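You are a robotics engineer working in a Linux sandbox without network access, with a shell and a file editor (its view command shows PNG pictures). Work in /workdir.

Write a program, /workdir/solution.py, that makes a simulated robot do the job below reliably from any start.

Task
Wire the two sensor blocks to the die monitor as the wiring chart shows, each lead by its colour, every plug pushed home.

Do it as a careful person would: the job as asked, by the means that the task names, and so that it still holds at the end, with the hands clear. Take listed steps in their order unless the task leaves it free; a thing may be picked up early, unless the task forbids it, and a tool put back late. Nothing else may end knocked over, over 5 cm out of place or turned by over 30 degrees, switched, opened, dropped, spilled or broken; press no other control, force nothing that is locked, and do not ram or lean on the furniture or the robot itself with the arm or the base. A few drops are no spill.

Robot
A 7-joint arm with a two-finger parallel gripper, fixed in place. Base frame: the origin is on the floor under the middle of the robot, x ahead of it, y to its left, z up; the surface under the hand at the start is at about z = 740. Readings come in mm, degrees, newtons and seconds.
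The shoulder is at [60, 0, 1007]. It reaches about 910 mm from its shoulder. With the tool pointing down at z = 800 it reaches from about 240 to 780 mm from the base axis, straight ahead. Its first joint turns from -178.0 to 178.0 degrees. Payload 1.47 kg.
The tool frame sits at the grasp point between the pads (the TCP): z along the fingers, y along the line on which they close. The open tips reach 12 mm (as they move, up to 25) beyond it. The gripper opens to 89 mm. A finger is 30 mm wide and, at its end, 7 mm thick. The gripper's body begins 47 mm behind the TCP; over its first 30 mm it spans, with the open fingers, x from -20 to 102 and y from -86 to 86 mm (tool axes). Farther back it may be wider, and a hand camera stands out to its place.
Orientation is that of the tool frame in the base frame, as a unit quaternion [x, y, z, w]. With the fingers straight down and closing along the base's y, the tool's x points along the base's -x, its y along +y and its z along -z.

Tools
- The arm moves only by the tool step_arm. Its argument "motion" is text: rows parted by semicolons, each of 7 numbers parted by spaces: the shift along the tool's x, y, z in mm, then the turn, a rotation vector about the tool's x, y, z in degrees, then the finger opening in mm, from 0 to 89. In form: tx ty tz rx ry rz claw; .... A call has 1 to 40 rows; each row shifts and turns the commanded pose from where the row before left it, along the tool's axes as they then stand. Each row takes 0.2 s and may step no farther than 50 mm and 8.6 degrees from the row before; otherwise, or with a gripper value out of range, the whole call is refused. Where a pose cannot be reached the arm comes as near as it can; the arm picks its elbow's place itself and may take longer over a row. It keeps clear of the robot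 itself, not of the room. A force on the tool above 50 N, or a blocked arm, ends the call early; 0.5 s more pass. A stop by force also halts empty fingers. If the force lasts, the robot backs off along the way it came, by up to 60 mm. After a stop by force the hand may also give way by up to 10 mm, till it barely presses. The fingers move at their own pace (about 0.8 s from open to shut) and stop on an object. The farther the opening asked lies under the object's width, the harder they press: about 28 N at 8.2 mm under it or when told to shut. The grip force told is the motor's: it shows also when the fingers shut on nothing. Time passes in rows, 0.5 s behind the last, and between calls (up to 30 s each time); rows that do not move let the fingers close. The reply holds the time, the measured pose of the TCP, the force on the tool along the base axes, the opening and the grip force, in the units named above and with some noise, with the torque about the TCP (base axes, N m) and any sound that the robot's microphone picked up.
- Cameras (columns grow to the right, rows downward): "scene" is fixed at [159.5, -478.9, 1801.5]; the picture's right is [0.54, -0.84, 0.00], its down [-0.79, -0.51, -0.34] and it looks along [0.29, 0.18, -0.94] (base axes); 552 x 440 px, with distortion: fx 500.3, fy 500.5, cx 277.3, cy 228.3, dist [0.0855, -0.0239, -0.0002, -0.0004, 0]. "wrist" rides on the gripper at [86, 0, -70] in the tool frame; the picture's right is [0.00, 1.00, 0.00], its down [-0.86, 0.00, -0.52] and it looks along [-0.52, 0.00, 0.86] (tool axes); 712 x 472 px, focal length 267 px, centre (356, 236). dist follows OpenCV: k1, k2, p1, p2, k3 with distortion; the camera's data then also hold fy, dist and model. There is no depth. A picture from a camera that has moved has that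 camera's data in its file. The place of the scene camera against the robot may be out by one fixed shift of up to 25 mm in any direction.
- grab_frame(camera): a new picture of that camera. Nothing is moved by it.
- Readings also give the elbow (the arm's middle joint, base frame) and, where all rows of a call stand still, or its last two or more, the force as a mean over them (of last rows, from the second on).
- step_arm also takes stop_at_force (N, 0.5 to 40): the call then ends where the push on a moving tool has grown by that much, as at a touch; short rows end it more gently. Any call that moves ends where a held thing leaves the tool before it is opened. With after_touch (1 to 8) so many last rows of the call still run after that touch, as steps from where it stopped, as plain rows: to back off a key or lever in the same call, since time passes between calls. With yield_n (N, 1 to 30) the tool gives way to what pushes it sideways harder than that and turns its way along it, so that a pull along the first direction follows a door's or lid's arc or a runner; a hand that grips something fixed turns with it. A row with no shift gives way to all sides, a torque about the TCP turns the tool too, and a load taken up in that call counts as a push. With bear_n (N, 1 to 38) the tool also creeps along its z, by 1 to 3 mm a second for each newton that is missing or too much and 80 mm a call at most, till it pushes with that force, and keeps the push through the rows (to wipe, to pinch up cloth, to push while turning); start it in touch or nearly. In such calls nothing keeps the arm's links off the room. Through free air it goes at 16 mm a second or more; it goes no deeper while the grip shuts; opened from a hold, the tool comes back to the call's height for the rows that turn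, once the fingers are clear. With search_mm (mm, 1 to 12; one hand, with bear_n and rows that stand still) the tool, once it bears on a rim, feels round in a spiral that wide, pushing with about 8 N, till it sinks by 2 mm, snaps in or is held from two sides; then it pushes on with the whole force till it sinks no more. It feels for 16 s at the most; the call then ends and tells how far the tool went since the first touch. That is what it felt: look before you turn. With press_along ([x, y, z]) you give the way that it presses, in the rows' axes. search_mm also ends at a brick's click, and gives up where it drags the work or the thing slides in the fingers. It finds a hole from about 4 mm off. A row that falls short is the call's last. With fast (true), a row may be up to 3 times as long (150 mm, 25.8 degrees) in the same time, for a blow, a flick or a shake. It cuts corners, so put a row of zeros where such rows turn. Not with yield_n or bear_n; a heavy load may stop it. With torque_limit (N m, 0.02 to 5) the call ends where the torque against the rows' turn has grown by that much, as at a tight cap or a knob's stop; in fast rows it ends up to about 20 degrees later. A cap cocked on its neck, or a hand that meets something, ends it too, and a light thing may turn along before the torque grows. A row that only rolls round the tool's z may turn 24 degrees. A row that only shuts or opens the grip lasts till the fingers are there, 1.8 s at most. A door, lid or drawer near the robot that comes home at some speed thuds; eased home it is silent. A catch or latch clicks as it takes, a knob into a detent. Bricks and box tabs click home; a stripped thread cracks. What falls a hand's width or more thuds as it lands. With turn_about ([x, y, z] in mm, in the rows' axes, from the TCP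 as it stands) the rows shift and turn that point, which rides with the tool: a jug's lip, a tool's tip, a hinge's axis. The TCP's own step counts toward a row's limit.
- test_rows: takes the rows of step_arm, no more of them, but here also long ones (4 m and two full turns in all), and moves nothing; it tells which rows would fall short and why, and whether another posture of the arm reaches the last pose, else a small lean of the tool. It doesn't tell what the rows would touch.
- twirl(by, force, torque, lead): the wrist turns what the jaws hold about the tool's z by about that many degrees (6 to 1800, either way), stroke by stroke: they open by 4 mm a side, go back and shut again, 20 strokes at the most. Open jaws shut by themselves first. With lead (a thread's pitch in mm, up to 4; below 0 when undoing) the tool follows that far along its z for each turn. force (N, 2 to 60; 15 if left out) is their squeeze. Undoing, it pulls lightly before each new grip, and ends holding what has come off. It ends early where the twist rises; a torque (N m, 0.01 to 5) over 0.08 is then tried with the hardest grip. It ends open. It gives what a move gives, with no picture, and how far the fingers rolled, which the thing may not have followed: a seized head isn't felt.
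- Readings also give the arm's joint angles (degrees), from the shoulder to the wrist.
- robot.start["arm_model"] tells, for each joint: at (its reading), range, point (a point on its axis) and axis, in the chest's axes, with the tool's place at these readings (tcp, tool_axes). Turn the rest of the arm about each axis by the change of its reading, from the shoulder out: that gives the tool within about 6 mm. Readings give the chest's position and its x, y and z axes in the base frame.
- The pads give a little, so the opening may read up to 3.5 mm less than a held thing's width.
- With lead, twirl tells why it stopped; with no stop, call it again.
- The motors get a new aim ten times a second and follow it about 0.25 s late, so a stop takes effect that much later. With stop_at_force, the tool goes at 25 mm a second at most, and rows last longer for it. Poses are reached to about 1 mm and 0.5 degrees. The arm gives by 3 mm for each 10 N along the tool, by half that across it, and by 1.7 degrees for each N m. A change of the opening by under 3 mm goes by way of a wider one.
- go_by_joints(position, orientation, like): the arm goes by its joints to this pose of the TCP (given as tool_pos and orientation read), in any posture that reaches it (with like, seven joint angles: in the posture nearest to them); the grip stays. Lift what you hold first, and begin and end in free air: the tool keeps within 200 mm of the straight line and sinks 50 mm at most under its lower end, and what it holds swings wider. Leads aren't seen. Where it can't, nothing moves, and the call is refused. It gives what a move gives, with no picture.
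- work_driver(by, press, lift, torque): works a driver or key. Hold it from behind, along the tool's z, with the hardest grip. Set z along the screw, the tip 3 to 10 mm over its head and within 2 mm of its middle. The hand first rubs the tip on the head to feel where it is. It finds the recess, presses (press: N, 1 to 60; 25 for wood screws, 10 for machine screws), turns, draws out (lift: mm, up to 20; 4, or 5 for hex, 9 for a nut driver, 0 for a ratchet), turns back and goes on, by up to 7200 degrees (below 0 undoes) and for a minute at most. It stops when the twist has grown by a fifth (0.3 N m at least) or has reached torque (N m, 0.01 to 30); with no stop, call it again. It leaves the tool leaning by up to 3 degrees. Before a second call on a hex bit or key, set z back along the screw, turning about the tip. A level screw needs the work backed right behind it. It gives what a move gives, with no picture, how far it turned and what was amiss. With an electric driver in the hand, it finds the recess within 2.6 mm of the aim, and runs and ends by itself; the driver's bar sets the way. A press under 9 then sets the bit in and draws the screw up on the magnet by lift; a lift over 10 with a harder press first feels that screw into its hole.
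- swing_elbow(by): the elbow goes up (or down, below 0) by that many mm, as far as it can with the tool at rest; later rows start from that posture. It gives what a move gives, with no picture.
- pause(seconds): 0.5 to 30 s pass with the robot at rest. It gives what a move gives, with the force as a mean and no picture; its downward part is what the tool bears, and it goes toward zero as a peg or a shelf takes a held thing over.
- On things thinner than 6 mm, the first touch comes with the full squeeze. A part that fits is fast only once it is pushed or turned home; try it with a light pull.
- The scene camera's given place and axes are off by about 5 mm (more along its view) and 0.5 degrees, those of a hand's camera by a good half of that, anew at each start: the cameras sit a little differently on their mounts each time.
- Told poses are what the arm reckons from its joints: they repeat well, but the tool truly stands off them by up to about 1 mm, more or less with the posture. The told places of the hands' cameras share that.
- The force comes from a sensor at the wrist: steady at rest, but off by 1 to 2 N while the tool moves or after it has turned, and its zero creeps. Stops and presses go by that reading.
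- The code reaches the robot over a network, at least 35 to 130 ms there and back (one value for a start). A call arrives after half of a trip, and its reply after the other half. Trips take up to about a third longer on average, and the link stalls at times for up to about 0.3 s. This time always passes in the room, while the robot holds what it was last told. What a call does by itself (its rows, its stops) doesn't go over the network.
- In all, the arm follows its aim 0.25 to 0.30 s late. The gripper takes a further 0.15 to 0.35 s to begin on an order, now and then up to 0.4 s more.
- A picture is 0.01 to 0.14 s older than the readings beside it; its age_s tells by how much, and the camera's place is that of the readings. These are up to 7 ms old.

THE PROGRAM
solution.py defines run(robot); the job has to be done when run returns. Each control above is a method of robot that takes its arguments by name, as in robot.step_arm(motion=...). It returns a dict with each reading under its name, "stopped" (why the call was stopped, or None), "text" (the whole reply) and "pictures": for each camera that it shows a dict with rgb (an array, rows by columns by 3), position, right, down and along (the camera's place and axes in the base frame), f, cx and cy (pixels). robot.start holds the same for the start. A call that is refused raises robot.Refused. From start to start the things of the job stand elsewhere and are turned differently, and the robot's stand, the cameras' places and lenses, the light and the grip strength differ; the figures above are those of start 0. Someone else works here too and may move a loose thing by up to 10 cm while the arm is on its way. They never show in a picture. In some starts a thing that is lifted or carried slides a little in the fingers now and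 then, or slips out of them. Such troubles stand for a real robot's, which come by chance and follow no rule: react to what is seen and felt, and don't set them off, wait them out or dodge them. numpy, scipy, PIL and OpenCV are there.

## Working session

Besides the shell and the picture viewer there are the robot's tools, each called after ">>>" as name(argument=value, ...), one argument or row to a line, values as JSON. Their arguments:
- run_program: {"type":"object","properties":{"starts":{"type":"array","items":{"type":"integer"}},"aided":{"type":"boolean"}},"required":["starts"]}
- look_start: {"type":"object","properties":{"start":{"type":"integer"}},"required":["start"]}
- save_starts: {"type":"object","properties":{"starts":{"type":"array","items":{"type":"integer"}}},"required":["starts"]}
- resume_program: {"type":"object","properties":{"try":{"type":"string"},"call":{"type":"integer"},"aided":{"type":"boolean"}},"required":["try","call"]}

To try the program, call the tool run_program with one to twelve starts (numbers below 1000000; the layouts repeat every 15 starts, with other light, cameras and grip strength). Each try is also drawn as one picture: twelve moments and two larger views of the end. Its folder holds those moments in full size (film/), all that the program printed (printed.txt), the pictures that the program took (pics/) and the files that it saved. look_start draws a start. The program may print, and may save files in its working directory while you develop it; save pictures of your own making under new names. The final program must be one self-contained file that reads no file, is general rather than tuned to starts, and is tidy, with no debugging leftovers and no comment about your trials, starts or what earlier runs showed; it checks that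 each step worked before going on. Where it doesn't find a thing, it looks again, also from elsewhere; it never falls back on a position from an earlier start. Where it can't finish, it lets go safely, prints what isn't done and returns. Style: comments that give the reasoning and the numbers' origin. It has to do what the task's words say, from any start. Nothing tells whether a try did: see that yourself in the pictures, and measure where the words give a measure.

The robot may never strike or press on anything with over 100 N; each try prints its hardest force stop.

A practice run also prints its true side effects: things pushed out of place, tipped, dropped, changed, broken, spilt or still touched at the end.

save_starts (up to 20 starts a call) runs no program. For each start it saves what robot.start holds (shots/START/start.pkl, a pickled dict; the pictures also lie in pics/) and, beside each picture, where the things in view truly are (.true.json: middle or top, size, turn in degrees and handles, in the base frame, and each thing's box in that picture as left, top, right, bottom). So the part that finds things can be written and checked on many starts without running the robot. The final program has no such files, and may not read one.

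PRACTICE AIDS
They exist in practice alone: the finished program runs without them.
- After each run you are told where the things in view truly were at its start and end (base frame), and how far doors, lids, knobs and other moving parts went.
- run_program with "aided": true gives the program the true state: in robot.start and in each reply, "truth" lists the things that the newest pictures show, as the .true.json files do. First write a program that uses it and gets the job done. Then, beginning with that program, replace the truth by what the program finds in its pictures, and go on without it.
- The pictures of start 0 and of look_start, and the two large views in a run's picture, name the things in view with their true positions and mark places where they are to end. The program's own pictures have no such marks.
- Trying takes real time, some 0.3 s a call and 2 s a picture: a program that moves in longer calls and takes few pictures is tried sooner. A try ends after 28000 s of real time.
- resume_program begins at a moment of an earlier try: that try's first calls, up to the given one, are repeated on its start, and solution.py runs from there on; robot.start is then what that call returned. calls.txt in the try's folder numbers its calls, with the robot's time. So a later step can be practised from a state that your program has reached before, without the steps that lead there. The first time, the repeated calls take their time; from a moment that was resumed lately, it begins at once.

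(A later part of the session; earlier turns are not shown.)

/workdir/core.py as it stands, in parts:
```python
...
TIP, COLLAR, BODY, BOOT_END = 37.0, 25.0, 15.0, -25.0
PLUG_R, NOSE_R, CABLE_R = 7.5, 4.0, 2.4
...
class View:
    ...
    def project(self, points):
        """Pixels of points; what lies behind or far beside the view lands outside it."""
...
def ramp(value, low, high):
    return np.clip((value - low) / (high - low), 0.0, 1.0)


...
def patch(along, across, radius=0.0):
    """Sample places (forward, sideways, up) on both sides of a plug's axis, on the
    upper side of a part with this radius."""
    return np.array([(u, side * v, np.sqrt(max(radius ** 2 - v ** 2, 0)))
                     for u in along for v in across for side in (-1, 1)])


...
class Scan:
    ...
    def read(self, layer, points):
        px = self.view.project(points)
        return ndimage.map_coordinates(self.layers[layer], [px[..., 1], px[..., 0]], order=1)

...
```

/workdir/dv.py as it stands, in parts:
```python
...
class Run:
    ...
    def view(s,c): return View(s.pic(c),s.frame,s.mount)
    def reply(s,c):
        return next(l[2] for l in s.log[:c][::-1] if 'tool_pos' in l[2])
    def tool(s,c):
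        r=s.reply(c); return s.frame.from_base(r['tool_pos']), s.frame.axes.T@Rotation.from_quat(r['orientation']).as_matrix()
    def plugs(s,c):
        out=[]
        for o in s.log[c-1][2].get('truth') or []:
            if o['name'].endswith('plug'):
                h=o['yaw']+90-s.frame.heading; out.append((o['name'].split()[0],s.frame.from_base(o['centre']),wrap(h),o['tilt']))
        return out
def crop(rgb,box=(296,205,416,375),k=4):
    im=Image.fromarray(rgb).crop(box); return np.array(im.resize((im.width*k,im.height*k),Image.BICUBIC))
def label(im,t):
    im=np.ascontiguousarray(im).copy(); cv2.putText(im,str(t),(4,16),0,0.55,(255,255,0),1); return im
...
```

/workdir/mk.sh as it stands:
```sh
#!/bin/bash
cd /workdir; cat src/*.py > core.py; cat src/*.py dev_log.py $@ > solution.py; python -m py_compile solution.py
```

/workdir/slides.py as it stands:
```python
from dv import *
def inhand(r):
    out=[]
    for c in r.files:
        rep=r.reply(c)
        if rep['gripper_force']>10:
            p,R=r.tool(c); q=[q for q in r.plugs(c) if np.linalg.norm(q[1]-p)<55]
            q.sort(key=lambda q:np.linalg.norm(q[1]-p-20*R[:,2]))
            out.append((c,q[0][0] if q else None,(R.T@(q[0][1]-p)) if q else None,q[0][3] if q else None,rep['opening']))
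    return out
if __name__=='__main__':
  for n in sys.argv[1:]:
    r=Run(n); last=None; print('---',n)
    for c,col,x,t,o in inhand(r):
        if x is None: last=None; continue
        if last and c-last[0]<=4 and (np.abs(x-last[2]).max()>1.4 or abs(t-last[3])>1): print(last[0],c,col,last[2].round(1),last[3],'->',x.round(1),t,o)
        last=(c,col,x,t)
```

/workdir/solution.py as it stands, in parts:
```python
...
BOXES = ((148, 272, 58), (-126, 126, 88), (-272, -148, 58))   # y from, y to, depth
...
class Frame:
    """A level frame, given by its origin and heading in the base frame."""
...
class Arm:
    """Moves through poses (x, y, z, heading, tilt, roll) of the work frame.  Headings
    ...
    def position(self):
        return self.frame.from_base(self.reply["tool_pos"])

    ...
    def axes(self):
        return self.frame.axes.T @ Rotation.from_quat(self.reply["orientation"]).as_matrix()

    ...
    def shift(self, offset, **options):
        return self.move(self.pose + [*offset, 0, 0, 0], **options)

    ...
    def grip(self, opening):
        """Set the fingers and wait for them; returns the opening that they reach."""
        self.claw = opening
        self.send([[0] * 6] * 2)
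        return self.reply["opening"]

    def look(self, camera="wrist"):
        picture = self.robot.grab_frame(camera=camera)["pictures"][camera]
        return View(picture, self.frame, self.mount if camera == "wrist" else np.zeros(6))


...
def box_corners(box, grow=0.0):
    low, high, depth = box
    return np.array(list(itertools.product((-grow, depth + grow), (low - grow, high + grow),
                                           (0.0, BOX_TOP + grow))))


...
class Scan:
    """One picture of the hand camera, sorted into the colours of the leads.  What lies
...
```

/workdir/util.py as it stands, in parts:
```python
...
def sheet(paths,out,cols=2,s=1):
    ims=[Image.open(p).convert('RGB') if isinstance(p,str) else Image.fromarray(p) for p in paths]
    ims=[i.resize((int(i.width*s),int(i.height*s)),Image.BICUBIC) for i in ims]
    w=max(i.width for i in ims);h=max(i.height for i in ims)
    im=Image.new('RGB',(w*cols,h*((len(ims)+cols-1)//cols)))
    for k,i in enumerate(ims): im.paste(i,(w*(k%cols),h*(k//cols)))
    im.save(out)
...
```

View /workdir/v/s.png

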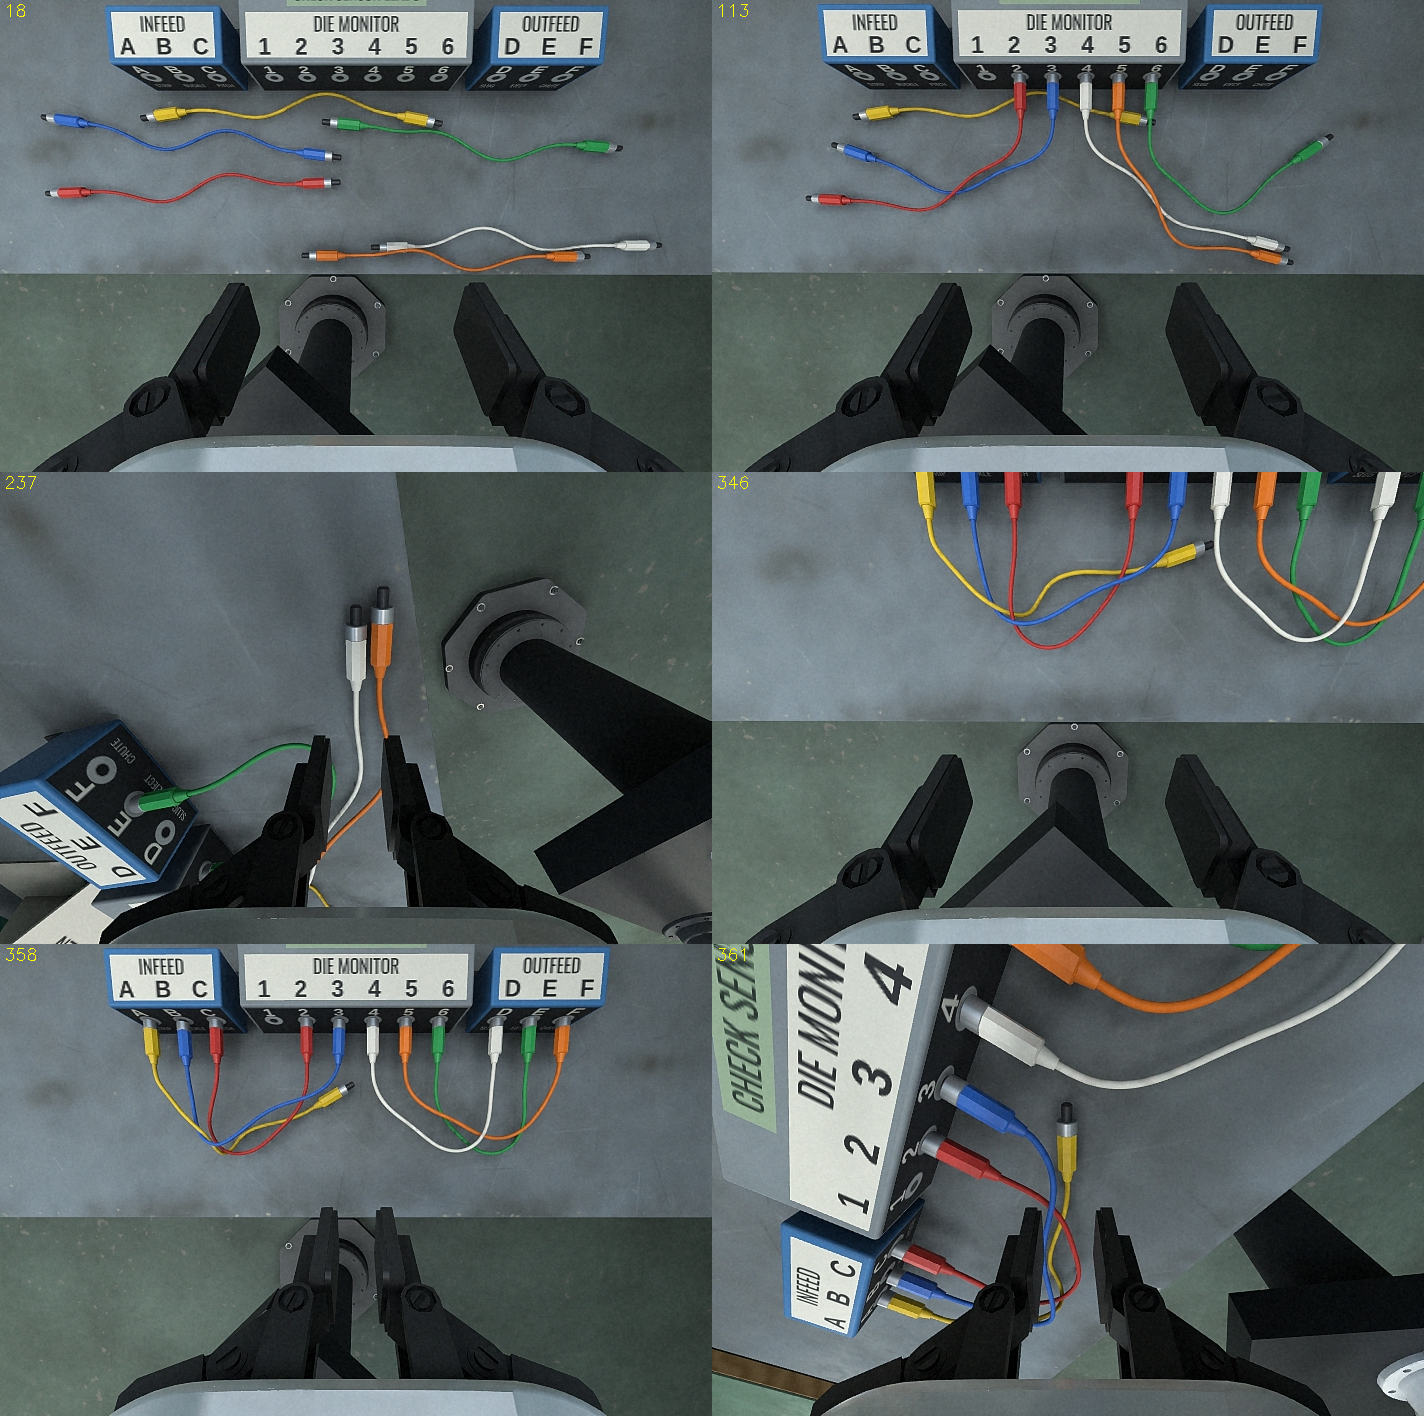

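```bash
cd /workdir && grep option runs/011_start13/notes.txt | head -22 | cut -c1-120; python - <<'E'
from dv import *
r=Run('011_start13')
sc=Scan(r.view(18),r.grey,[box_corners(b,1) for b in BOXES]); print([(p.colour,p.point[:2].round().tolist(),round(p.heading),round(float(p.score),2)) for p in sc.plugs()])
print(r.frame.origin.tolist(),r.frame.heading,r.mount.tolist())
open('ex5.py','w').write(f'''
def run(robot):
    a=Arm(robot); a.frame=Frame({r.frame.origin.tolist()},{r.frame.heading}); a.claw=0; a.heading=-78
    def say(t): print(t,a.position.round(),np.round(a.frame.axes.T@a.reply['force'],1),a.reply['opening'],a.reply['stopped']); a.look()
    say('start'); a.look('scene')
    a.grip(10); say('open10')
    a.grip(24); say('open24')
    a.shift([0,0,40],step=5,stop_at_force=5); say('up')
''')
E
cat src/*.py ex5.py | grep -v '^ *note(' > solution.py
```

```text
 18 option 1 [-38.0 -79.1] -101.0 0.88 (5.66 [0.00 12.0])
 18 option 2 [-123.7 59.5] -87.9 0.91 (0.00 [0.00 0.00])
 18 option 3 [-84.8 58.1] -97.1 0.91 (0.00 [0.00 0.00])
 18 option 4 [-212.4 -57.0] 91.2 0.62 (4.60 [0.00 0.00])
 18 option 5 [-225.0 41.0] 89.3 0.95 (0.00 [0.00 0.00])
 18 option 6 [-45.3 9.71] 85.0 0.88 (0.64 [0.00 -8.00])
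 37 option 1 [-38.6 -79.6] -102.1 0.78 None
 37 option 2 [-123.9 59.4] -88.3 0.91 (0.00 [0.00 0.00])
 37 option 3 [-85.1 57.9] -96.9 0.91 (0.00 [0.00 0.00])
 37 option 4 [-212.6 -56.6] 90.4 0.65 (4.56 [0.00 0.00])
 37 option 5 [-225.1 41.0] 89.0 0.94 (0.00 [0.00 0.00])
 56 option 1 [-38.5 -79.4] -102.2 0.79 None
 56 option 2 [-124.0 59.7] -87.9 0.92 (0.00 [0.00 0.00])
 56 option 4 [-213.1 -56.6] 90.0 0.66 (4.51 [0.00 0.00])
 56 option 5 [-225.2 41.1] 89.3 0.93 (0.00 [0.00 0.00])
 75 option 1 [-38.6 -79.8] -101.8 0.80 None
 75 option 4 [-212.7 -56.6] 91.0 0.65 (4.66 [0.00 0.00])
 75 option 5 [-225.0 40.9] 89.4 0.93 (0.00 [0.00 0.00])
 94 option 1 [-39.0 -82.5] -103.7 0.47 None
 94 option 4 [-212.7 -57.0] 90.6 0.83 (0.00 [0.00 0.00])
113 option 1 [-38.4 -80.9] -103.7 0.47 None
128 option 1 [-38.4 -80.6] -103.6 0.49 None
[('orange', [-225.0, 41.0], 89, 0.95), ('orange', [-226.0, -294.0], -90, 0.93), ('green', [-74.0, -324.0], -94, 0.92), ('red', [-124.0, 60.0], -88, 0.91), ('blue', [-85.0, 58.0], -97, 0.91), ('blue', [-41.0, 388.0], 82, 0.89), ('yellow', [-32.0, 255.0], 99, 0.89), ('red', [-137.0, 394.0], 92, 0.89), ('white', [-210.0, -394.0], -89, 0.88), ('green', [-45.0, 10.0], 85, 0.88), ('yellow', [-38.0, -79.0], -101, 0.88), ('white', [-212.0, -57.0], 91, 0.62)]
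[539.7633947558382, 399.2975611387507, 740.9663287839709] 45.12204203427854 [0.29091955611783005, 0.6252254954487116, -3.1519194344359702, -0.028753156237967432, -0.07548920255247253, -0.024678399249440267]
```

>>> resume_program(
  try="011_start13",
  call=353,
)

```text
start 13: the program ran to its end; ended at 562 s after 8 calls; force stops 0; side effects: dg yellow lead is still touched; dg red lead is still touched; dg blue lead is still touched; picture: runs/012_start13/film.png
truly, at the start (base frame, mm): yellow sensor lead middle [464.0, 445.0, 743.0]; yellow plug middle [329.0, 563.0, 747.0], turned 54.0 degrees; yellow plug middle [577.0, 307.0, 747.0], turned -146.0 degrees; red sensor lead middle [288.0, 468.0, 743.0]; red plug middle [157.0, 589.0, 747.0], turned 47.0 degrees; red plug middle [420.0, 346.0, 747.0], turned -133.0 degrees; blue sensor lead middle [338.0, 512.0, 743.0]; blue plug middle [231.0, 654.0, 747.0], turned 37.0 degrees; blue plug middle [447.0, 371.0, 747.0], turned -142.0 degrees; white sensor lead middle [555.0, 96.0, 743.0]; white plug middle [423.0, 216.0, 747.0], turned 46.0 degrees; white plug middle [678.0, -35.0, 747.0], turned -134.0 degrees; orange sensor lead middle [469.0, 147.0, 748.0]; orange plug middle [345.0, 277.0, 747.0], turned 45.0 degrees; orange plug middle [597.0, 23.0, 747.0], turned -135.0 degrees; green sensor lead middle [604.0, 240.0, 743.0]
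truly, at the end (base frame, mm): yellow sensor lead middle [337.0, 441.0, 773.0]; yellow plug middle [354.0, 566.0, 780.0], turned -44.0 degrees; yellow plug middle [464.0, 376.0, 747.0], turned -99.0 degrees; red sensor lead middle [364.0, 424.0, 775.0]; red plug middle [411.0, 510.0, 780.0], turned -45.0 degrees; red plug middle [489.0, 432.0, 780.0], turned -45.0 degrees; blue sensor lead middle [373.0, 422.0, 793.0]; blue plug middle [382.0, 537.0, 781.0], turned -42.0 degrees; blue plug middle [516.0, 405.0, 780.0], turned -49.0 degrees; white sensor lead middle [538.0, 245.0, 772.0]; white plug middle [545.0, 375.0, 780.0], turned -45.0 degrees; white plug middle [651.0, 269.0, 780.0], turned -45.0 degrees; orange sensor lead middle [581.0, 211.0, 772.0]; orange plug middle [573.0, 347.0, 780.0], turned -45.0 degrees; orange plug middle [708.0, 213.0, 780.0], turned -45.0 degrees; green sensor lead middle [579.0, 201.0, 765.0]
start [-123.  181.   38.] [ 2.  -2.3 -0.6] 3.6 None
open10 [-123.  182.   39.] [ 3.7 -2.3 -0.7] 8.4 None
open24 [-119.  181.   40.] [ 7.6 -1.4 -1.2] 22.3 None
up [-117.  180.   53.] [ 5.3 -0.6 -1.9] 22.3 stopped in row 5: the force on the tool changed by as much as was asked; the commanded pose now lies on the row's line, as far along as the tool got
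```

```bash
cd /workdir && ls runs/012_start13/pics | grep png | tail -8; python - <<'E'
import glob,util
fs=sorted(f for f in glob.glob('runs/012_start13/pics/*wrist.png'))[-4:]
util.sheet(fs,'v/s.png',cols=2)
E
```

```text
401_wrist.png
402_scene.png
404_wrist.png
406_wrist.png
408_wrist.png
```

View /workdir/v/s.png

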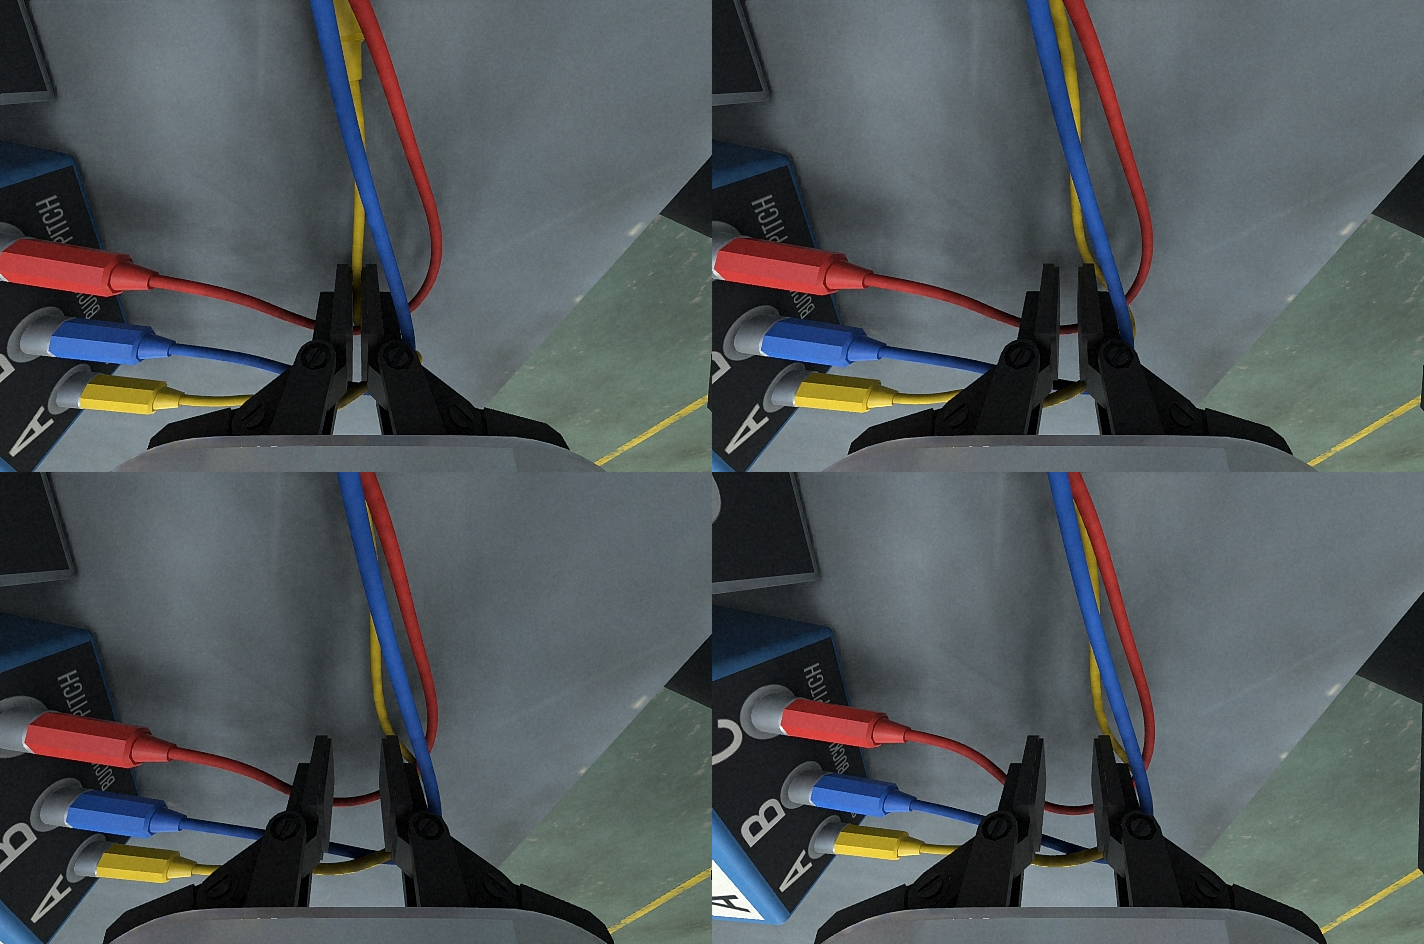

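```bash
cd /workdir && grep -v -e joints -e ' option' runs/011_start12/notes.txt | grep -B4 -A6 'no grip' | cut -c1-160; grep -v -e joints -e ' option' runs/011_start16/notes.txt | grep -B6 -A3 felt | cut -c1-160; for k in 12 14 15 16 17 18 19 20 24; do echo -n "$k: "; grep gaps runs/011_start$k/notes.txt | cut -c9- | tr -d '()' | tr '\n' ' '; echo; done; grep -h -B3 'set down' runs/011_start{14,15,16,17,18,19,20,24}/notes.txt | grep -e close -e hold | cut -c1-130
```

```text
108 pushed [18.4 0.54 0.50 0.15 -0.36 0.03] [-2.62 0.36 0.70] snap 14.0
113 == plug 3 blue
116 close (blue [-99.5 108.1 7.50] -108.5 0.76) (4.47 [-99.2 113.3 27.6 -108.5 0.00 4.00] 24)
120 width 3.20 short 5.60 28.3
120 TROUBLE 3 no grip: the fingers stood 6 mm short and 3 mm apart
125 == plug 3 blue
128 close (blue [-92.1 107.0 7.50] -96.1 0.71) (6.71 [-95.4 103.3 28.1 -96.1 0.00 8.00] 24)
132 width 14.3 short 3.00 27.6
133 hold [-3.84 0.00 23.9 -0.05] 0
137 set down [-132.1 87.0 7.50] [-0.53 -0.02 0.62 -0.03 -0.16 -0.20] 14.3
137 TROUBLE 3 the plug needs a better grip
131 close (blue [-137.3 57.2 7.50] -111.2 0.99) (0.93 [-138.7 53.4 27.0 -111.2 0.00 0.00] 24)
135 width 14.8 short 1.00 21.1
136 hold [-3.04 0.00 19.8 -0.09] 0
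139 held 14.8 [-3.04 0.00 19.8 -0.09] [-4.36 2.22 18.4 5.87] [-1.52 2.22 2.43]
142 pushed [8.27 -1.08 -0.80 0.00 -0.75 -0.31] [-3.25 -0.28 1.00] None 14.8
146 extra {'the tool went since the first touch': [2.9, 2.4, 1.5]}
146 felt [3.30 -1.24 2.10] stopped in row 3: it sank and bears again, or is held from two sides; the commanded pose is now the measured one
149 pushed [16.9 -0.53 -2.70 -0.00 -0.59 0.37] [0.78 0.07 -2.90] snap 14.8
154 == plug 2 red
157 close (red [-139.5 55.0 7.50] -100.7 0.95) (0.00 [-139.5 55.0 27.0 -100.7 0.00 0.00] 24)
12:  4 0.52 5 0.06 6 0.34 D 0.24 E 0.09 F -0.12  A 0.16 B 0.13 C -0.02 1 0.45 2 0.16 3 -0.17 
14:  4 0.54 5 0.61 6 0.47 D 0.27 E 0.24 F 0.16  A -0.60 B -0.53 C -0.61 1 -0.54 2 -0.44 3 -0.49 
15:  4 -2.67 5 0.29 6 0.35 D 0.06 E 0.10 F -0.13  A -0.11 B 0.08 C -0.05 1 -0.05 2 0.03 3 0.04 
16:  4 0.38 5 0.20 6 0.48 D 0.41 E 0.48 F 0.21  A -0.58 B -0.58 C -0.14 1 -0.76 2 -0.39 3 -0.45 
17:  4 0.99 5 0.60 6 0.93 D 0.82 E 0.79 F 1.13  A -0.54 B -0.26 C 0.27 1 0.06 2 0.00 3 0.46 
18:  4 -0.05 5 -0.25 6 -0.02 D -0.12 E -0.31 F -0.56  A 0.33 B 0.25 C 0.13 1 0.36 2 0.27 3 0.18 
19:  4 -0.03 5 -0.03 6 0.19 D 0.14 E 0.12 F -0.22  A -0.36 B -0.09 C -0.26 1 -0.36 2 -0.38 3 -0.20 
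20:  4 1.07 5 -0.02 6 0.17 D 0.15 E 0.34 F 0.02  A -0.09 B 0.01 C -0.05 1 -0.06 2 0.03 3 0.14 
24:  4 -0.10 5 -0.39 6 0.02 D -0.09 E -0.18 F -0.68  A -0.05 B 0.16 C -0.16 1 -0.01 2 -0.06 3 0.13 
 21 close (blue [-47.4 68.8 7.50] -99.4 0.96) (0.53 [-48.8 69.1 27.6 -99.4 0.00 4.00] 24)
 26 hold [1.00 0.00 24.9 -0.40] 0
211 close (green [-111.0 -335.7 7.50] -65.2 0.92) (11.2 [-103.2 -352.7 29.2 -65.2 10.0 0.00] 24)
216 hold [-20.4 0.00 16.1 9.64] 0
 21 close (red [-27.2 134.9 7.50] -88.6 0.91) (6.00 [-35.4 134.7 30.0 -88.6 0.00 20.0] 24)
 26 hold [0.10 0.00 24.4 -0.00] 0
114 close (blue [-101.1 79.0 7.50] -107.5 0.96) (3.99 [-104.7 67.6 27.0 -107.5 0.00 0.00] 24)
119 hold [-11.7 0.00 19.5 -0.28] 0
156 close (blue [-26.9 280.4 7.50] 50.3 0.96) (5.44 [-41.8 267.4 30.3 50.3 10.0 -8.00] 24)
161 hold [15.2 0.00 26.4 9.69] 0
 21 close (orange [-28.9 -84.9 7.50] 90.5 0.93) (6.00 [-37.1 -85.0 30.0 90.5 0.00 -20.0] 24)
 26 hold [-0.91 0.00 24.1 0.14] 0
 21 close (green [-25.6 -120.8 7.50] 106.2 0.90) (6.68 [-33.5 -123.1 30.0 106.2 0.00 -20.0] 24)
 26 hold [-0.50 0.00 24.1 0.17] 0
228 close (white [-208.6 -262.2 7.50] -97.5 0.96) (4.00 [-211.2 -282.0 27.0 -97.5 0.00 0.00] 24)
233 hold [-19.1 0.00 19.3 0.10] 0
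245 close (white [-172.8 -235.3 7.50] -90.8 0.97) (5.06 [-173.1 -255.3 27.0 -90.8 0.00 0.00] 24)
250 hold [-20.7 0.00 19.5 -0.11] 0
211 close (green [-27.0 -355.3 7.50] -52.2 0.97) (4.16 [-15.9 -371.9 27.6 -52.2 0.00 4.00] 24)
216 hold [-19.6 0.00 20.5 -0.02] 0
 21 close (red [-26.7 125.5 7.50] -87.7 0.94) (6.23 [-34.9 125.2 30.0 -87.7 0.00 20.0] 24)
 26 hold [0.06 0.00 24.8 -0.11] 0
152 close (red [-89.3 329.4 7.50] 71.2 0.95) (3.20 [-85.4 340.7 27.0 71.2 0.00 0.00] 24)
157 hold [-12.8 0.00 19.0 -0.16] 0
```

```bash
cd /workdir && cat > t_held.py <<'E'
from slides import *
import re
num=r'(-?[\d.]+)'
def cases(names):
    for n in names:
        r=Run(n); notes=open(r.dir+'/notes.txt').read().split('\n')
        for l in notes:
            m=re.match(r'\s*(\d+) == plug (\S+) (\S+)',l)
            if m: col=m.group(3)
            m=re.match(rf'\s*(\d+) held \S+ \[{num} {num} {num} {num}\]',l)
            if m:
                c=int(m.group(1)); guess=np.array([float(x) for x in m.groups()[1:]])
                p,R=r.tool(c); q=[q for q in r.plugs(c) if q[0]==col and np.linalg.norm(q[1]-p)<55]
                tr=None
                if q:
                    # truth gives the tilt of the plug's axis from the vertical; its sign is folded with the yaw
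                    flip=abs(q[0][2])>90; dip=(90-q[0][3])*(-1 if flip else 1)
                    tr=np.r_[R.T@(q[0][1]-p),dip+np.degrees(np.arcsin(R[2,0]))]
                yield n,r,c,col,guess,p,R,tr
RUNS=[f'011_start{k}' for k in (12,13,14,15,16,17,18,19,20,24)]
E
cat > t_held3.py <<'E'
from t_held import *
import core,time
np.set_printoptions(precision=2,suppress=True,linewidth=170)
res={}
tip=lambda h:in_tool(h,[TIP,0,0])[0]
grp=lambda e:np.stack([e[...,:10].mean(-1),e[...,10:14].mean(-1),e[...,14:20].mean(-1),e[...,20:].mean(-1)],-1)
rng=np.random.default_rng(0); P=core.PRIOR.copy()
for n,r,c,col,g,p,R,tr in cases(sys.argv[1:] or RUNS):
    v=r.view(c)
    core.PRIOR[:]=(5,2,0.01,0.01); h0=measure_hold(v,p,R,col,g); e0=core.DEBUG[0]
    core.PRIOR[:]=P; t=time.time(); h=measure_hold(v,p,R,col,g); t=time.time()-t
    g2=g+rng.normal(size=4)*[4,0,3,8]; h2=measure_hold(v,p,R,col,g2)
    if h is None or h2 is None: print('None',n,c,col,h,h2,g2-g); continue
    if abs(h[3]-g[3])>3.5 or (tr is not None and abs(tr[3]-g[3])>3.5) or np.abs(tip(h2)-tip(h)).max()>2 or abs(h2[3]-h[3])>4: print('  *',n,c,col,'guess',g,'meas',h,'slid',h2,'truth',tr)
    if tr is None or abs(tr[3]-g[3])<3.5: res.setdefault(n,[]).append((grp(e0),np.r_[h[3]-g[3],tip(h)-tip(g)],np.r_[h2[3]-g[3],tip(h2)-tip(g)]))
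for n,a in res.items():
    a0,a1,a2=(np.array(x) for x in zip(*a))
    print(n[4:],'edges',np.median(a0,0),'normal',np.median(a1,0),a1.std(0),'slid',a2.std(0))
print(t)
E
cat > src/55_held.py <<'E'
# ================================================================ the plug in the fingers
# A hold is (x, y, z, pitch): the middle of the plug's body in the tool frame, and how
# far its nose dips along the fingers.
def in_tool(hold, places):
    """Tool coordinates of places (forward, sideways, up) on a held plug."""
    x, y, z, pitch = np.moveaxis(np.asarray(hold, float)[..., None], -2, 0)
    cos, sin = np.cos(np.radians(pitch)), np.sin(np.radians(pitch))
    u, v, w = np.reshape(places, (-1, 3)).T
    return np.stack([x + cos * u + sin * w, y + v, z + sin * u - cos * w], -1)


def tip_of(hold):
    return in_tool(hold, [TIP, 0, 0])[..., 0, :]


def measure_hold(view, tcp, axes, colour, guess):
    """How the plug sits in the fingers, or None if it is not seen there.  The outline
    of its nose gives the line of sight to the tip; the two ends of its body then give
    the distance and the pitch.  The guess counts while the picture agrees with it."""
    sides = patch(np.linspace(31, 35, 5), (NOSE_R - 0.1,))
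    tip = patch((TIP,), (0.3, 1.0), 2.2) * [1, 1, -1]             # the far rim of its flat end
    front = patch((BODY + 0.1,), (0.7, 2.2, 4.0), PLUG_R)
    rear = patch((-BODY,), (4.6, 5.2, 5.8), PLUG_R - 0.3)         # the shoulders beside the boot
    places = np.concatenate([sides, tip, front, rear])
    part = np.repeat(np.arange(4), [len(sides), len(tip), len(front), len(rear)])
    outward = np.array([(0, 1, 0), (1, 0, 0), (1, 0, 0), (-1, 0, 0)])[part] * np.abs(np.sign(places)) 
    outward[:, 1] *= np.sign(places[:, 1])

    def pixels(hold, points):
        return view.project(tcp + in_tool(hold, points) @ axes.T)

    rgb = cv2.GaussianBlur(view.rgb.astype(np.float32), (0, 0), 0.8)
    col, row = pixels(guess, tip)[0].astype(int)
    near = rgb[max(row - 40, 0):row + 10, col - 50:col + 50].reshape(-1, 3)
    ratio = rgb / np.maximum(np.median(near, 0), 1.0)             # the table around the nose is grey
    # For each part an image that falls across its edge.  The fingers shade the shoulders.
    dark = -ratio.mean(2)
    body = -dark if colour == "white" else 1.5 * np.ptp(ratio, axis=2) / (ratio.max(2) + 0.15)
    images = np.stack([dark, dark, body, -ratio.min(2)])
    normals = pixels(guess, places + 0.1 * outward) - pixels(guess, places)
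    normals /= np.linalg.norm(normals, axis=1, keepdims=True)

    def contrast(px, span):
        """The fall from inside to outside of each edge, were it at these pixels."""
        inside, outside = (ndimage.map_coordinates(images, np.broadcast_arrays(part, at[..., 1], at[..., 0]), order=1)
                           for at in (px - span * normals, px + span * normals))
        return inside - outside

    # First a coarse search, as the plug may have slid or turned between the pads.
    slides = np.array(list(itertools.product(np.arange(-15, 15, 0.75), np.arange(-2.4, 2.5, 0.8),
                                             np.arange(-6, 10, 2.0), range(-25, 26, 5))))
    holds = guess + slides
    scores = np.clip(contrast(pixels(holds, places), 1.5), -0.3, 0.3).mean(1)
    hold = holds[np.argmax(scores - 0.0005 * np.abs(slides) @ [1, 1, 2, 1])]
    steps = np.arange(-3, 3.01, 0.25)
    for _ in range(2):
        px = pixels(hold, places)
        fall = contrast(px + steps[:, None, None] * normals, 0.75)
        weight = np.clip(fall - 0.6 * fall.max(0), 0, None) + 1e-9
        found = px + (steps @ weight / weight.sum(0))[:, None] * normals
        trust = ramp(fall.max(0), 0.02, 0.1)

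        def misses(hold):
            return ((pixels(hold, places) - found) * normals).sum(1)

        def residuals(hold):
            return np.r_[misses(hold) * trust / np.where(part == 3, 1.0, 0.35), (hold - guess) / PRIOR]

        hold = min((optimize.least_squares(residuals, start, loss="cauchy") for start in (hold, guess)),
                   key=lambda fit: fit.cost).x
    DEBUG[:] = misses(hold), trust
    seen = (trust > 0.5) & (np.abs(misses(hold)) < 1.0)
    return hold if seen[part < 2].mean() > 0.7 else None


PRIOR = np.array([2.5, 1.5, 1.2, 3.0]); DEBUG = []
E
sed -i 's/ \* np.abs(np.sign(places)) $/ * 1.0/' src/55_held.py; ./mk.sh; python t_held3.py
```

```text
  * 011_start12 172 red guess [-0.2   0.   20.5   0.29] meas [ 0.06  1.13 18.82  7.93] slid [ 0.13  1.13 18.55  8.35] truth [10.98 -0.05 21.2  -0.47]
  * 011_start12 229 white guess [ 0.25  0.   19.6  -0.27] meas [ 0.37  1.09 20.57 -5.15] slid [ 0.03  1.1  20.86 -4.81] truth [ 9.81 -0.15 20.24 -0.34]
  * 011_start13 29 green guess [ 0.28  0.   20.4   0.28] meas [ 2.01  0.15 18.76 -3.76] slid [ 2.17  0.15 18.63 -3.99] truth [11.21  1.05 21.41 -0.91]
  * 011_start13 86 orange guess [-0.48  0.   19.9   0.42] meas [-0.23 -0.2  20.08 -3.23] slid [-2.65 -0.1  22.44 -2.1 ] truth [10.25  1.26 21.37 -0.64]
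  * 011_start13 105 white guess [-0.03  0.   19.8  -0.11] meas [-1.81 -0.29 20.22 -2.68] slid [ 0.09 -0.39 20.19 -7.77] truth [ 9.42  0.88 20.99 -1.06]
  * 011_start13 169 red guess [-0.13  0.   20.3   0.1 ] meas [-1.67  0.47 19.38  4.04] slid [-1.7   0.47 19.31  4.29] truth [10.46  0.97 21.13  0.17]
  * 011_start13 299 white guess [-0.43  0.   19.7  -0.15] meas [-0.78  0.38 20.21 -6.15] slid [-1.03  0.41 20.44 -5.92] truth [ 8.66  0.47 21.42 -0.89]
  * 011_start13 461 blue guess [ 0.53  0.   21.5  -0.11] meas [ 5.52 -0.11 16.96 14.84] slid [ 5.51 -0.11 16.97 14.83] truth [18.23  0.32 18.98 15.62]
  * 011_start13 488 blue guess [-4.34  0.   20.9   0.33] meas [-6.75  0.15 23.62 -0.43] slid [-6.29  0.14 23.93 -2.33] truth [ 8.65  0.99 13.53 31.19]
  * 011_start13 530 blue guess [ 0.81  0.   20.7   0.22] meas [-0.98  0.32 15.56 15.71] slid [-0.99  0.32 15.57 15.71] truth [ 11.18   1.24  18.73 -16.81]
  * 011_start13 572 blue guess [ 0.22  0.   20.7  -0.23] meas [-1.62  0.3  16.44 12.04] slid [-1.64  0.3  16.47 12.05] truth [ 10.63   1.48  19.45 -14.3 ]
  * 011_start15 29 blue guess [ 0.72  0.   23.4  -0.06] meas [ 0.75  0.16 20.01 10.98] slid [ 0.75  0.16 19.99 11.02] truth [11.55 -1.22 24.07 -2.11]
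  * 011_start15 67 yellow guess [-0.2   0.   19.5  -0.25] meas [-1.24  0.33 18.57  7.36] slid [-1.22  0.33 18.54  7.39] truth [10.08 -0.78 20.76 -1.23]
  * 011_start15 200 white guess [ 5.06  0.   23.5   0.21] meas [ 2.64  0.2  20.92  7.18] slid [ 2.6   0.21 20.99  7.15] truth [13.85 -0.78 24.88 -0.66]
  * 011_start15 236 green guess [-0.13  0.   19.9  -0.11] meas [ 1.27 -0.26 20.21 -2.25] slid [ 0.81 -0.15 13.48 16.33] truth None
  * 011_start16 139 blue guess [-3.04  0.   19.8  -0.09] meas [-4.04  2.22 18.9   3.64] slid [-4.08  2.22 18.88  3.79] truth [ 6.54 -0.53 19.59  5.89]
  * 011_start16 203 blue guess [-2.39  0.   22.7   0.47] meas [ -0.15   1.81  21.72 -11.8 ] slid [ -0.06   1.81  21.62 -11.85] truth [  9.72   0.3   20.09 -10.49]
  * 011_start16 241 white guess [ 0.    0.   20.4   0.26] meas [ 0.16  2.12 21.12 -4.6 ] slid [-2.19  2.18 16.49 13.58] truth [ 9.03  0.03 21.11  0.04]
  * 011_start17 69 yellow guess [ 0.02  0.   19.7   0.37] meas [-2.29  2.14 21.   -5.06] slid [-2.28  2.14 21.   -5.08] truth [ 9.14  0.09 20.06 -3.64]
  * 011_start17 107 orange guess [ 0.37  0.   19.4  -0.36] meas [ 1.14  1.98 21.36 -4.28] slid [ 1.1   1.98 21.39 -4.22] truth [13.22 -0.03 20.1  -3.  ]
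  * 011_start17 126 white guess [10.4  0.  19.8  0.2] meas [10.84  1.85 18.4   4.05] slid [10.86  1.85 18.15  4.54] truth [22.5   0.81 20.56  1.15]
  * 011_start17 145 red guess [-0.16  0.   19.9   0.  ] meas [ 1.77  1.63 21.41 -5.55] slid [ 1.79  1.63 21.4  -5.58] truth [13.08 -0.58 20.2  -3.98]
  * 011_start18 103 yellow guess [-0.36  0.   20.1  -0.13] meas [ 1.57 -1.12 22.49 -4.28] slid [ 1.56 -1.12 22.5  -4.3 ] truth [11.81 -0.86 21.26 -2.21]
  * 011_start18 141 white guess [ 0.16  0.   20.2  -0.26] meas [  3.    -0.75  21.14 -10.03] slid [ 1.18 -0.92 21.57 -6.2 ] truth [10.2  -0.36 20.89 -3.04]
  * 011_start18 217 white guess [ 0.44  0.   19.7  -0.41] meas [ 1.15 -0.74 18.46  4.76] slid [ 1.16 -0.74 18.42  4.8 ] truth [12.39 -0.62 19.61 -0.87]
  * 011_start18 236 green guess [-0.38  0.   19.8  -0.3 ] meas [-0.26 -1.28 18.43  6.88] slid [-0.28 -1.28 18.43  6.94] truth None
  * 011_start20 124 white guess [-0.04  0.   19.4  -0.05] meas [-1.29 -0.78 20.22 -5.5 ] slid [-4.65 -0.53 23.42 -3.71] truth [ 9.35  0.29 20.86 -1.26]
  * 011_start24 141 white guess [-0.39  0.   19.2  -0.32] meas [-2.56 -0.91 22.07 -8.33] slid [-1.66 -0.92 21.19 -9.3 ] truth [ 7.74 -0.57 19.66 -4.32]
  * 011_start24 196 red guess [ 0.13  0.   19.5  -0.06] meas [-0.97 -0.93 20.8  -1.38] slid [ 0.99 -0.96  9.22 23.83] truth [ 9.52  0.15 20.31  0.06]
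start12 edges [ 0.11  0.12 -0.08  2.03] normal [-2.25  0.18  1.01 -0.38] [2.9  0.67 0.15 1.24] slid [2.97 0.67 0.15 1.18]
start13 edges [0.05 0.04 0.01 1.81] normal [-2.27 -0.67  0.42 -1.14] [2.25 0.89 0.29 1.44] slid [2.74 0.95 0.29 1.84]
start14 edges [ 0.12  0.14 -0.08  2.23] normal [-2.1   0.79  0.99 -0.64] [0.64 0.85 0.22 0.68] slid [0.57 0.85 0.22 0.66]
start15 edges [ 0.06  0.12 -0.21  2.13] normal [-2.18  1.64 -0.09 -0.62] [4.88 1.53 0.26 1.83] slid [6.56 1.58 0.25 2.07]
start16 edges [ 0.1   0.17 -0.11  2.18] normal [-2.29  0.7   1.84 -0.62] [0.92 1.15 0.24 0.74] slid [4.69 1.66 0.25 1.6 ]
start17 edges [-0.01  0.27 -0.09  2.3 ] normal [-2.42 -0.38  1.87 -0.7 ] [2.3  1.32 0.19 0.71] slid [2.44 1.33 0.19 0.72]
start18 edges [ 0.14  0.19 -0.15  1.35] normal [-1.65  0.56 -1.1   0.08] [4.17 0.85 0.22 2.02] slid [3.61 0.76 0.21 1.45]
start19 edges [ 0.07  0.11 -0.1   2.17] normal [-2.38 -0.99 -0.62 -0.51] [0.69 0.87 0.27 0.75] slid [0.72 0.87 0.27 0.79]
start20 edges [ 0.25  0.16 -0.1   1.89] normal [-1.67 -1.19 -0.34 -0.44] [1.34 0.65 0.26 1.01] slid [0.97 1.22 0.23 0.88]
start24 edges [ 0.09  0.12 -0.24  1.83] normal [-1.52 -0.08 -0.89  0.46] [1.64 0.81 0.16 0.59] slid [7.4  0.97 0.16 1.34]
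0.2793283462524414
```

```bash
cd /workdir && sed -i 's/rear = patch((-BODY,), (4.6, 5.2, 5.8), PLUG_R - 0.3)         # the shoulders beside the boot/rear = patch((1 - BODY,), (4.6, 5.2, 5.8), PLUG_R - 0.3)      # its chamfered shoulders/' src/55_held.py && ./mk.sh && python t_held3.py | cut -c1-175; cat > t_held2.py <<'E'
from t_held import *
import core
want=[a.split(':') for a in sys.argv[1:]]; ims=[]
for n,r,c,col,g,p,R,tr in cases(sorted({w[0] for w in want})):
    if [n,str(c)] not in want: continue
    v=r.view(c); h=measure_hold(v,p,R,col,g); k=3; im=crop(v.rgb,k=k)
    im=np.clip(im*1.5,0,255).astype(np.uint8)
    pl=np.concatenate([patch(np.linspace(31,35,5),(3.9,)),patch((TIP,),(0.3,1.0),2.2)*[1,1,-1],patch((15.1,),(0.7,2.2,4.0),7.5),patch((-14,),(4.6,5.2,5.8),7.2)])
    for hh,cl in ((g,(0,255,0)),(h,(255,0,255))):
      if hh is not None:
        for q in (v.project(p+in_tool(hh,pl)@R.T)+0.5-[296,205])*k: cv2.circle(im,tuple(np.round(q).astype(int)),1,cl,-1)
    ims.append(label(im,f'{n[9:]}:{c} {None if h is None else h[3].round(1)}'))
util.sheet(ims,'v/s.png',cols=5)
E
python t_held2.py 011_start12:172 011_start13:488 011_start13:530 011_start15:29 011_start15:67 011_start15:200 011_start16:139 011_start18:141 011_start18:236 011_start24:141
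```

```text
  * 011_start12 172 red guess [-0.2   0.   20.5   0.29] meas [ 0.07  1.12 18.05  9.92] slid [ 1.41  1.16 21.01 -1.36] truth [10.98 -0.05 21.2  -0.47]
  * 011_start12 229 white guess [ 0.25  0.   19.6  -0.27] meas [-0.12  1.1  20.57 -3.89] slid [-0.35  1.1  20.82 -3.72] truth [ 9.81 -0.15 20.24 -0.34]
  * 011_start13 105 white guess [-0.03  0.   19.8  -0.11] meas [-1.01 -0.3  20.33 -5.13] slid [-2.23 -0.29 20.08 -1.21] truth [ 9.42  0.88 20.99 -1.06]
  * 011_start13 169 red guess [-0.13  0.   20.3   0.1 ] meas [-1.8   0.47 18.84  5.79] slid [-1.8   0.47 18.82  5.82] truth [10.46  0.97 21.13  0.17]
  * 011_start13 299 white guess [-0.43  0.   19.7  -0.15] meas [-1.34  0.43 20.26 -4.76] slid [-1.52  0.43 20.45 -4.61] truth [ 8.66  0.47 21.42 -0.89]
  * 011_start13 461 blue guess [ 0.53  0.   21.5  -0.11] meas [ 5.97 -0.11 15.68 16.79] slid [ 5.95 -0.11 15.7  16.77] truth [18.23  0.32 18.98 15.62]
  * 011_start13 488 blue guess [-4.34  0.   20.9   0.33] meas [-6.74  0.15 23.64 -0.51] slid [-6.28  0.14 23.95 -2.39] truth [ 8.65  0.99 13.53 31.19]
  * 011_start13 530 blue guess [ 0.81  0.   20.7   0.22] meas [-0.57  0.32 14.39 17.7 ] slid [-0.57  0.32 14.4  17.69] truth [ 11.18   1.24  18.73 -16.81]
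  * 011_start13 572 blue guess [ 0.22  0.   20.7  -0.23] meas [-1.41  0.3  15.53 13.86] slid [-1.43  0.3  15.56 13.85] truth [ 10.63   1.48  19.45 -14.3 ]
  * 011_start15 29 blue guess [ 0.72  0.   23.4  -0.06] meas [ 0.95  0.16 19.1  12.74] slid [ 0.97  0.16 19.03 12.84] truth [11.55 -1.22 24.07 -2.11]
  * 011_start15 67 yellow guess [-0.2   0.   19.5  -0.25] meas [-1.32  0.3  17.93  9.36] slid [-1.28  0.3  17.87  9.36] truth [10.08 -0.78 20.76 -1.23]
  * 011_start15 200 white guess [ 5.06  0.   23.5   0.21] meas [ 2.68  0.21 20.15  9.09] slid [ 2.67  0.21 20.19  8.99] truth [13.85 -0.78 24.88 -0.66]
  * 011_start16 139 blue guess [-3.04  0.   19.8  -0.09] meas [-4.27  2.22 18.55  5.12] slid [-4.3   2.22 18.53  5.27] truth [ 6.54 -0.53 19.59  5.89]
  * 011_start16 203 blue guess [-2.39  0.   22.7   0.47] meas [ -0.65   1.82  21.82 -10.85] slid [ -0.57   1.82  21.74 -10.88] truth [  9.72   0.3   20.09 -10.49]
  * 011_start16 241 white guess [ 0.    0.   20.4   0.26] meas [-0.32  2.14 21.08 -3.27] slid [-1.37  2.18 13.86 18.73] truth [ 9.03  0.03 21.11  0.04]
  * 011_start17 69 yellow guess [ 0.02  0.   19.7   0.37] meas [-2.77  2.16 20.97 -3.76] slid [-2.87  2.17 21.04 -3.65] truth [ 9.14  0.09 20.06 -3.64]
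  * 011_start17 126 white guess [10.4  0.  19.8  0.2] meas [10.85  1.85 17.62  5.86] slid [10.89  1.85 17.29  6.54] truth [22.5   0.81 20.56  1.15]
  * 011_start17 145 red guess [-0.16  0.   19.9   0.  ] meas [ 1.39  1.63 21.28 -4.3 ] slid [ 1.43  1.63 21.27 -4.38] truth [13.08 -0.58 20.2  -3.98]
  * 011_start18 141 white guess [ 0.16  0.   20.2  -0.26] meas [ 0.47 -0.94 21.3  -3.85] slid [ 0.51 -0.94 21.4  -4.12] truth [10.2  -0.36 20.89 -3.04]
  * 011_start18 217 white guess [ 0.44  0.   19.7  -0.41] meas [ 1.05 -0.75 17.91  6.41] slid [ 1.07 -0.75 17.86  6.44] truth [12.39 -0.62 19.61 -0.87]
  * 011_start18 236 green guess [-0.38  0.   19.8  -0.3 ] meas [-0.29 -1.28 17.78  8.6 ] slid [-0.31 -1.29 17.75  8.76] truth None
  * 011_start20 124 white guess [-0.04  0.   19.4  -0.05] meas [-1.6  -0.74 20.27 -4.73] slid [-4.54 -0.53 23.05 -3.11] truth [ 9.35  0.29 20.86 -1.26]
  * 011_start24 141 white guess [-0.39  0.   19.2  -0.32] meas [-2.54 -0.91 21.13 -7.06] slid [-2.22 -0.91 21.31 -8.13] truth [ 7.74 -0.57 19.66 -4.32]
  * 011_start24 196 red guess [ 0.13  0.   19.5  -0.06] meas [-1.21 -0.93 20.52 -0.08] slid [ 1.15 -0.96  8.89 24.24] truth [ 9.52  0.15 20.31  0.06]
  * 011_start24 234 white guess [-0.19  0.   19.3   0.06] meas [-2.11 -0.77 18.34  4.85] slid [-2.09 -0.77 18.24  4.97] truth [ 9.72 -0.2  19.82  0.11]
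start12 edges [ 0.12  0.16 -0.11  1.51] normal [-0.93 -0.14  1.01  0.23] [3.08 0.68 0.15 1.17] slid [0.93 0.82 0.15 0.63]
start13 edges [0.05 0.03 0.01 0.64] normal [-0.88 -1.01  0.45 -0.5 ] [2.61 0.75 0.28 1.45] slid [2.32 0.88 0.28 1.35]
start14 edges [ 0.12  0.13 -0.09  1.19] normal [-0.81  0.48  0.99  0.05] [0.71 0.83 0.22 0.67] slid [0.68 0.82 0.22 0.69]
start15 edges [ 0.06  0.13 -0.2   1.11] normal [-0.82  1.34 -0.08  0.04] [5.09 1.48 0.25 1.74] slid [5.12 1.48 0.25 1.74]
start16 edges [ 0.12  0.18 -0.12  1.58] normal [-0.97  0.36  1.84  0.04] [0.96 1.16 0.24 0.67] slid [5.82 1.61 0.25 1.55]
start17 edges [-0.01  0.23 -0.07  1.23] normal [-1.08 -0.56  1.87  0.01] [2.45 1.36 0.19 0.65] slid [2.65 1.36 0.19 0.67]
start18 edges [ 0.15  0.28 -0.15  1.13] normal [-0.39  0.27 -1.12  0.68] [3.61 0.73 0.21 1.29] slid [3.72 0.74 0.21 1.32]
start19 edges [ 0.09  0.16 -0.12  1.28] normal [-0.99 -1.24 -0.61  0.16] [0.71 0.88 0.27 0.71] slid [0.78 0.88 0.27 0.77]
start20 edges [ 0.25  0.16 -0.09  0.69] normal [-0.28 -1.41 -0.33  0.3 ] [1.48 0.63 0.25 1.  ] slid [1.14 1.11 0.23 0.75]
start24 edges [ 0.11  0.19 -0.24  0.98] normal [-0.15 -0.36 -0.9   1.05] [1.68 0.82 0.16 0.57] slid [7.15 0.94 0.16 1.16]
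0.21475529670715332
```

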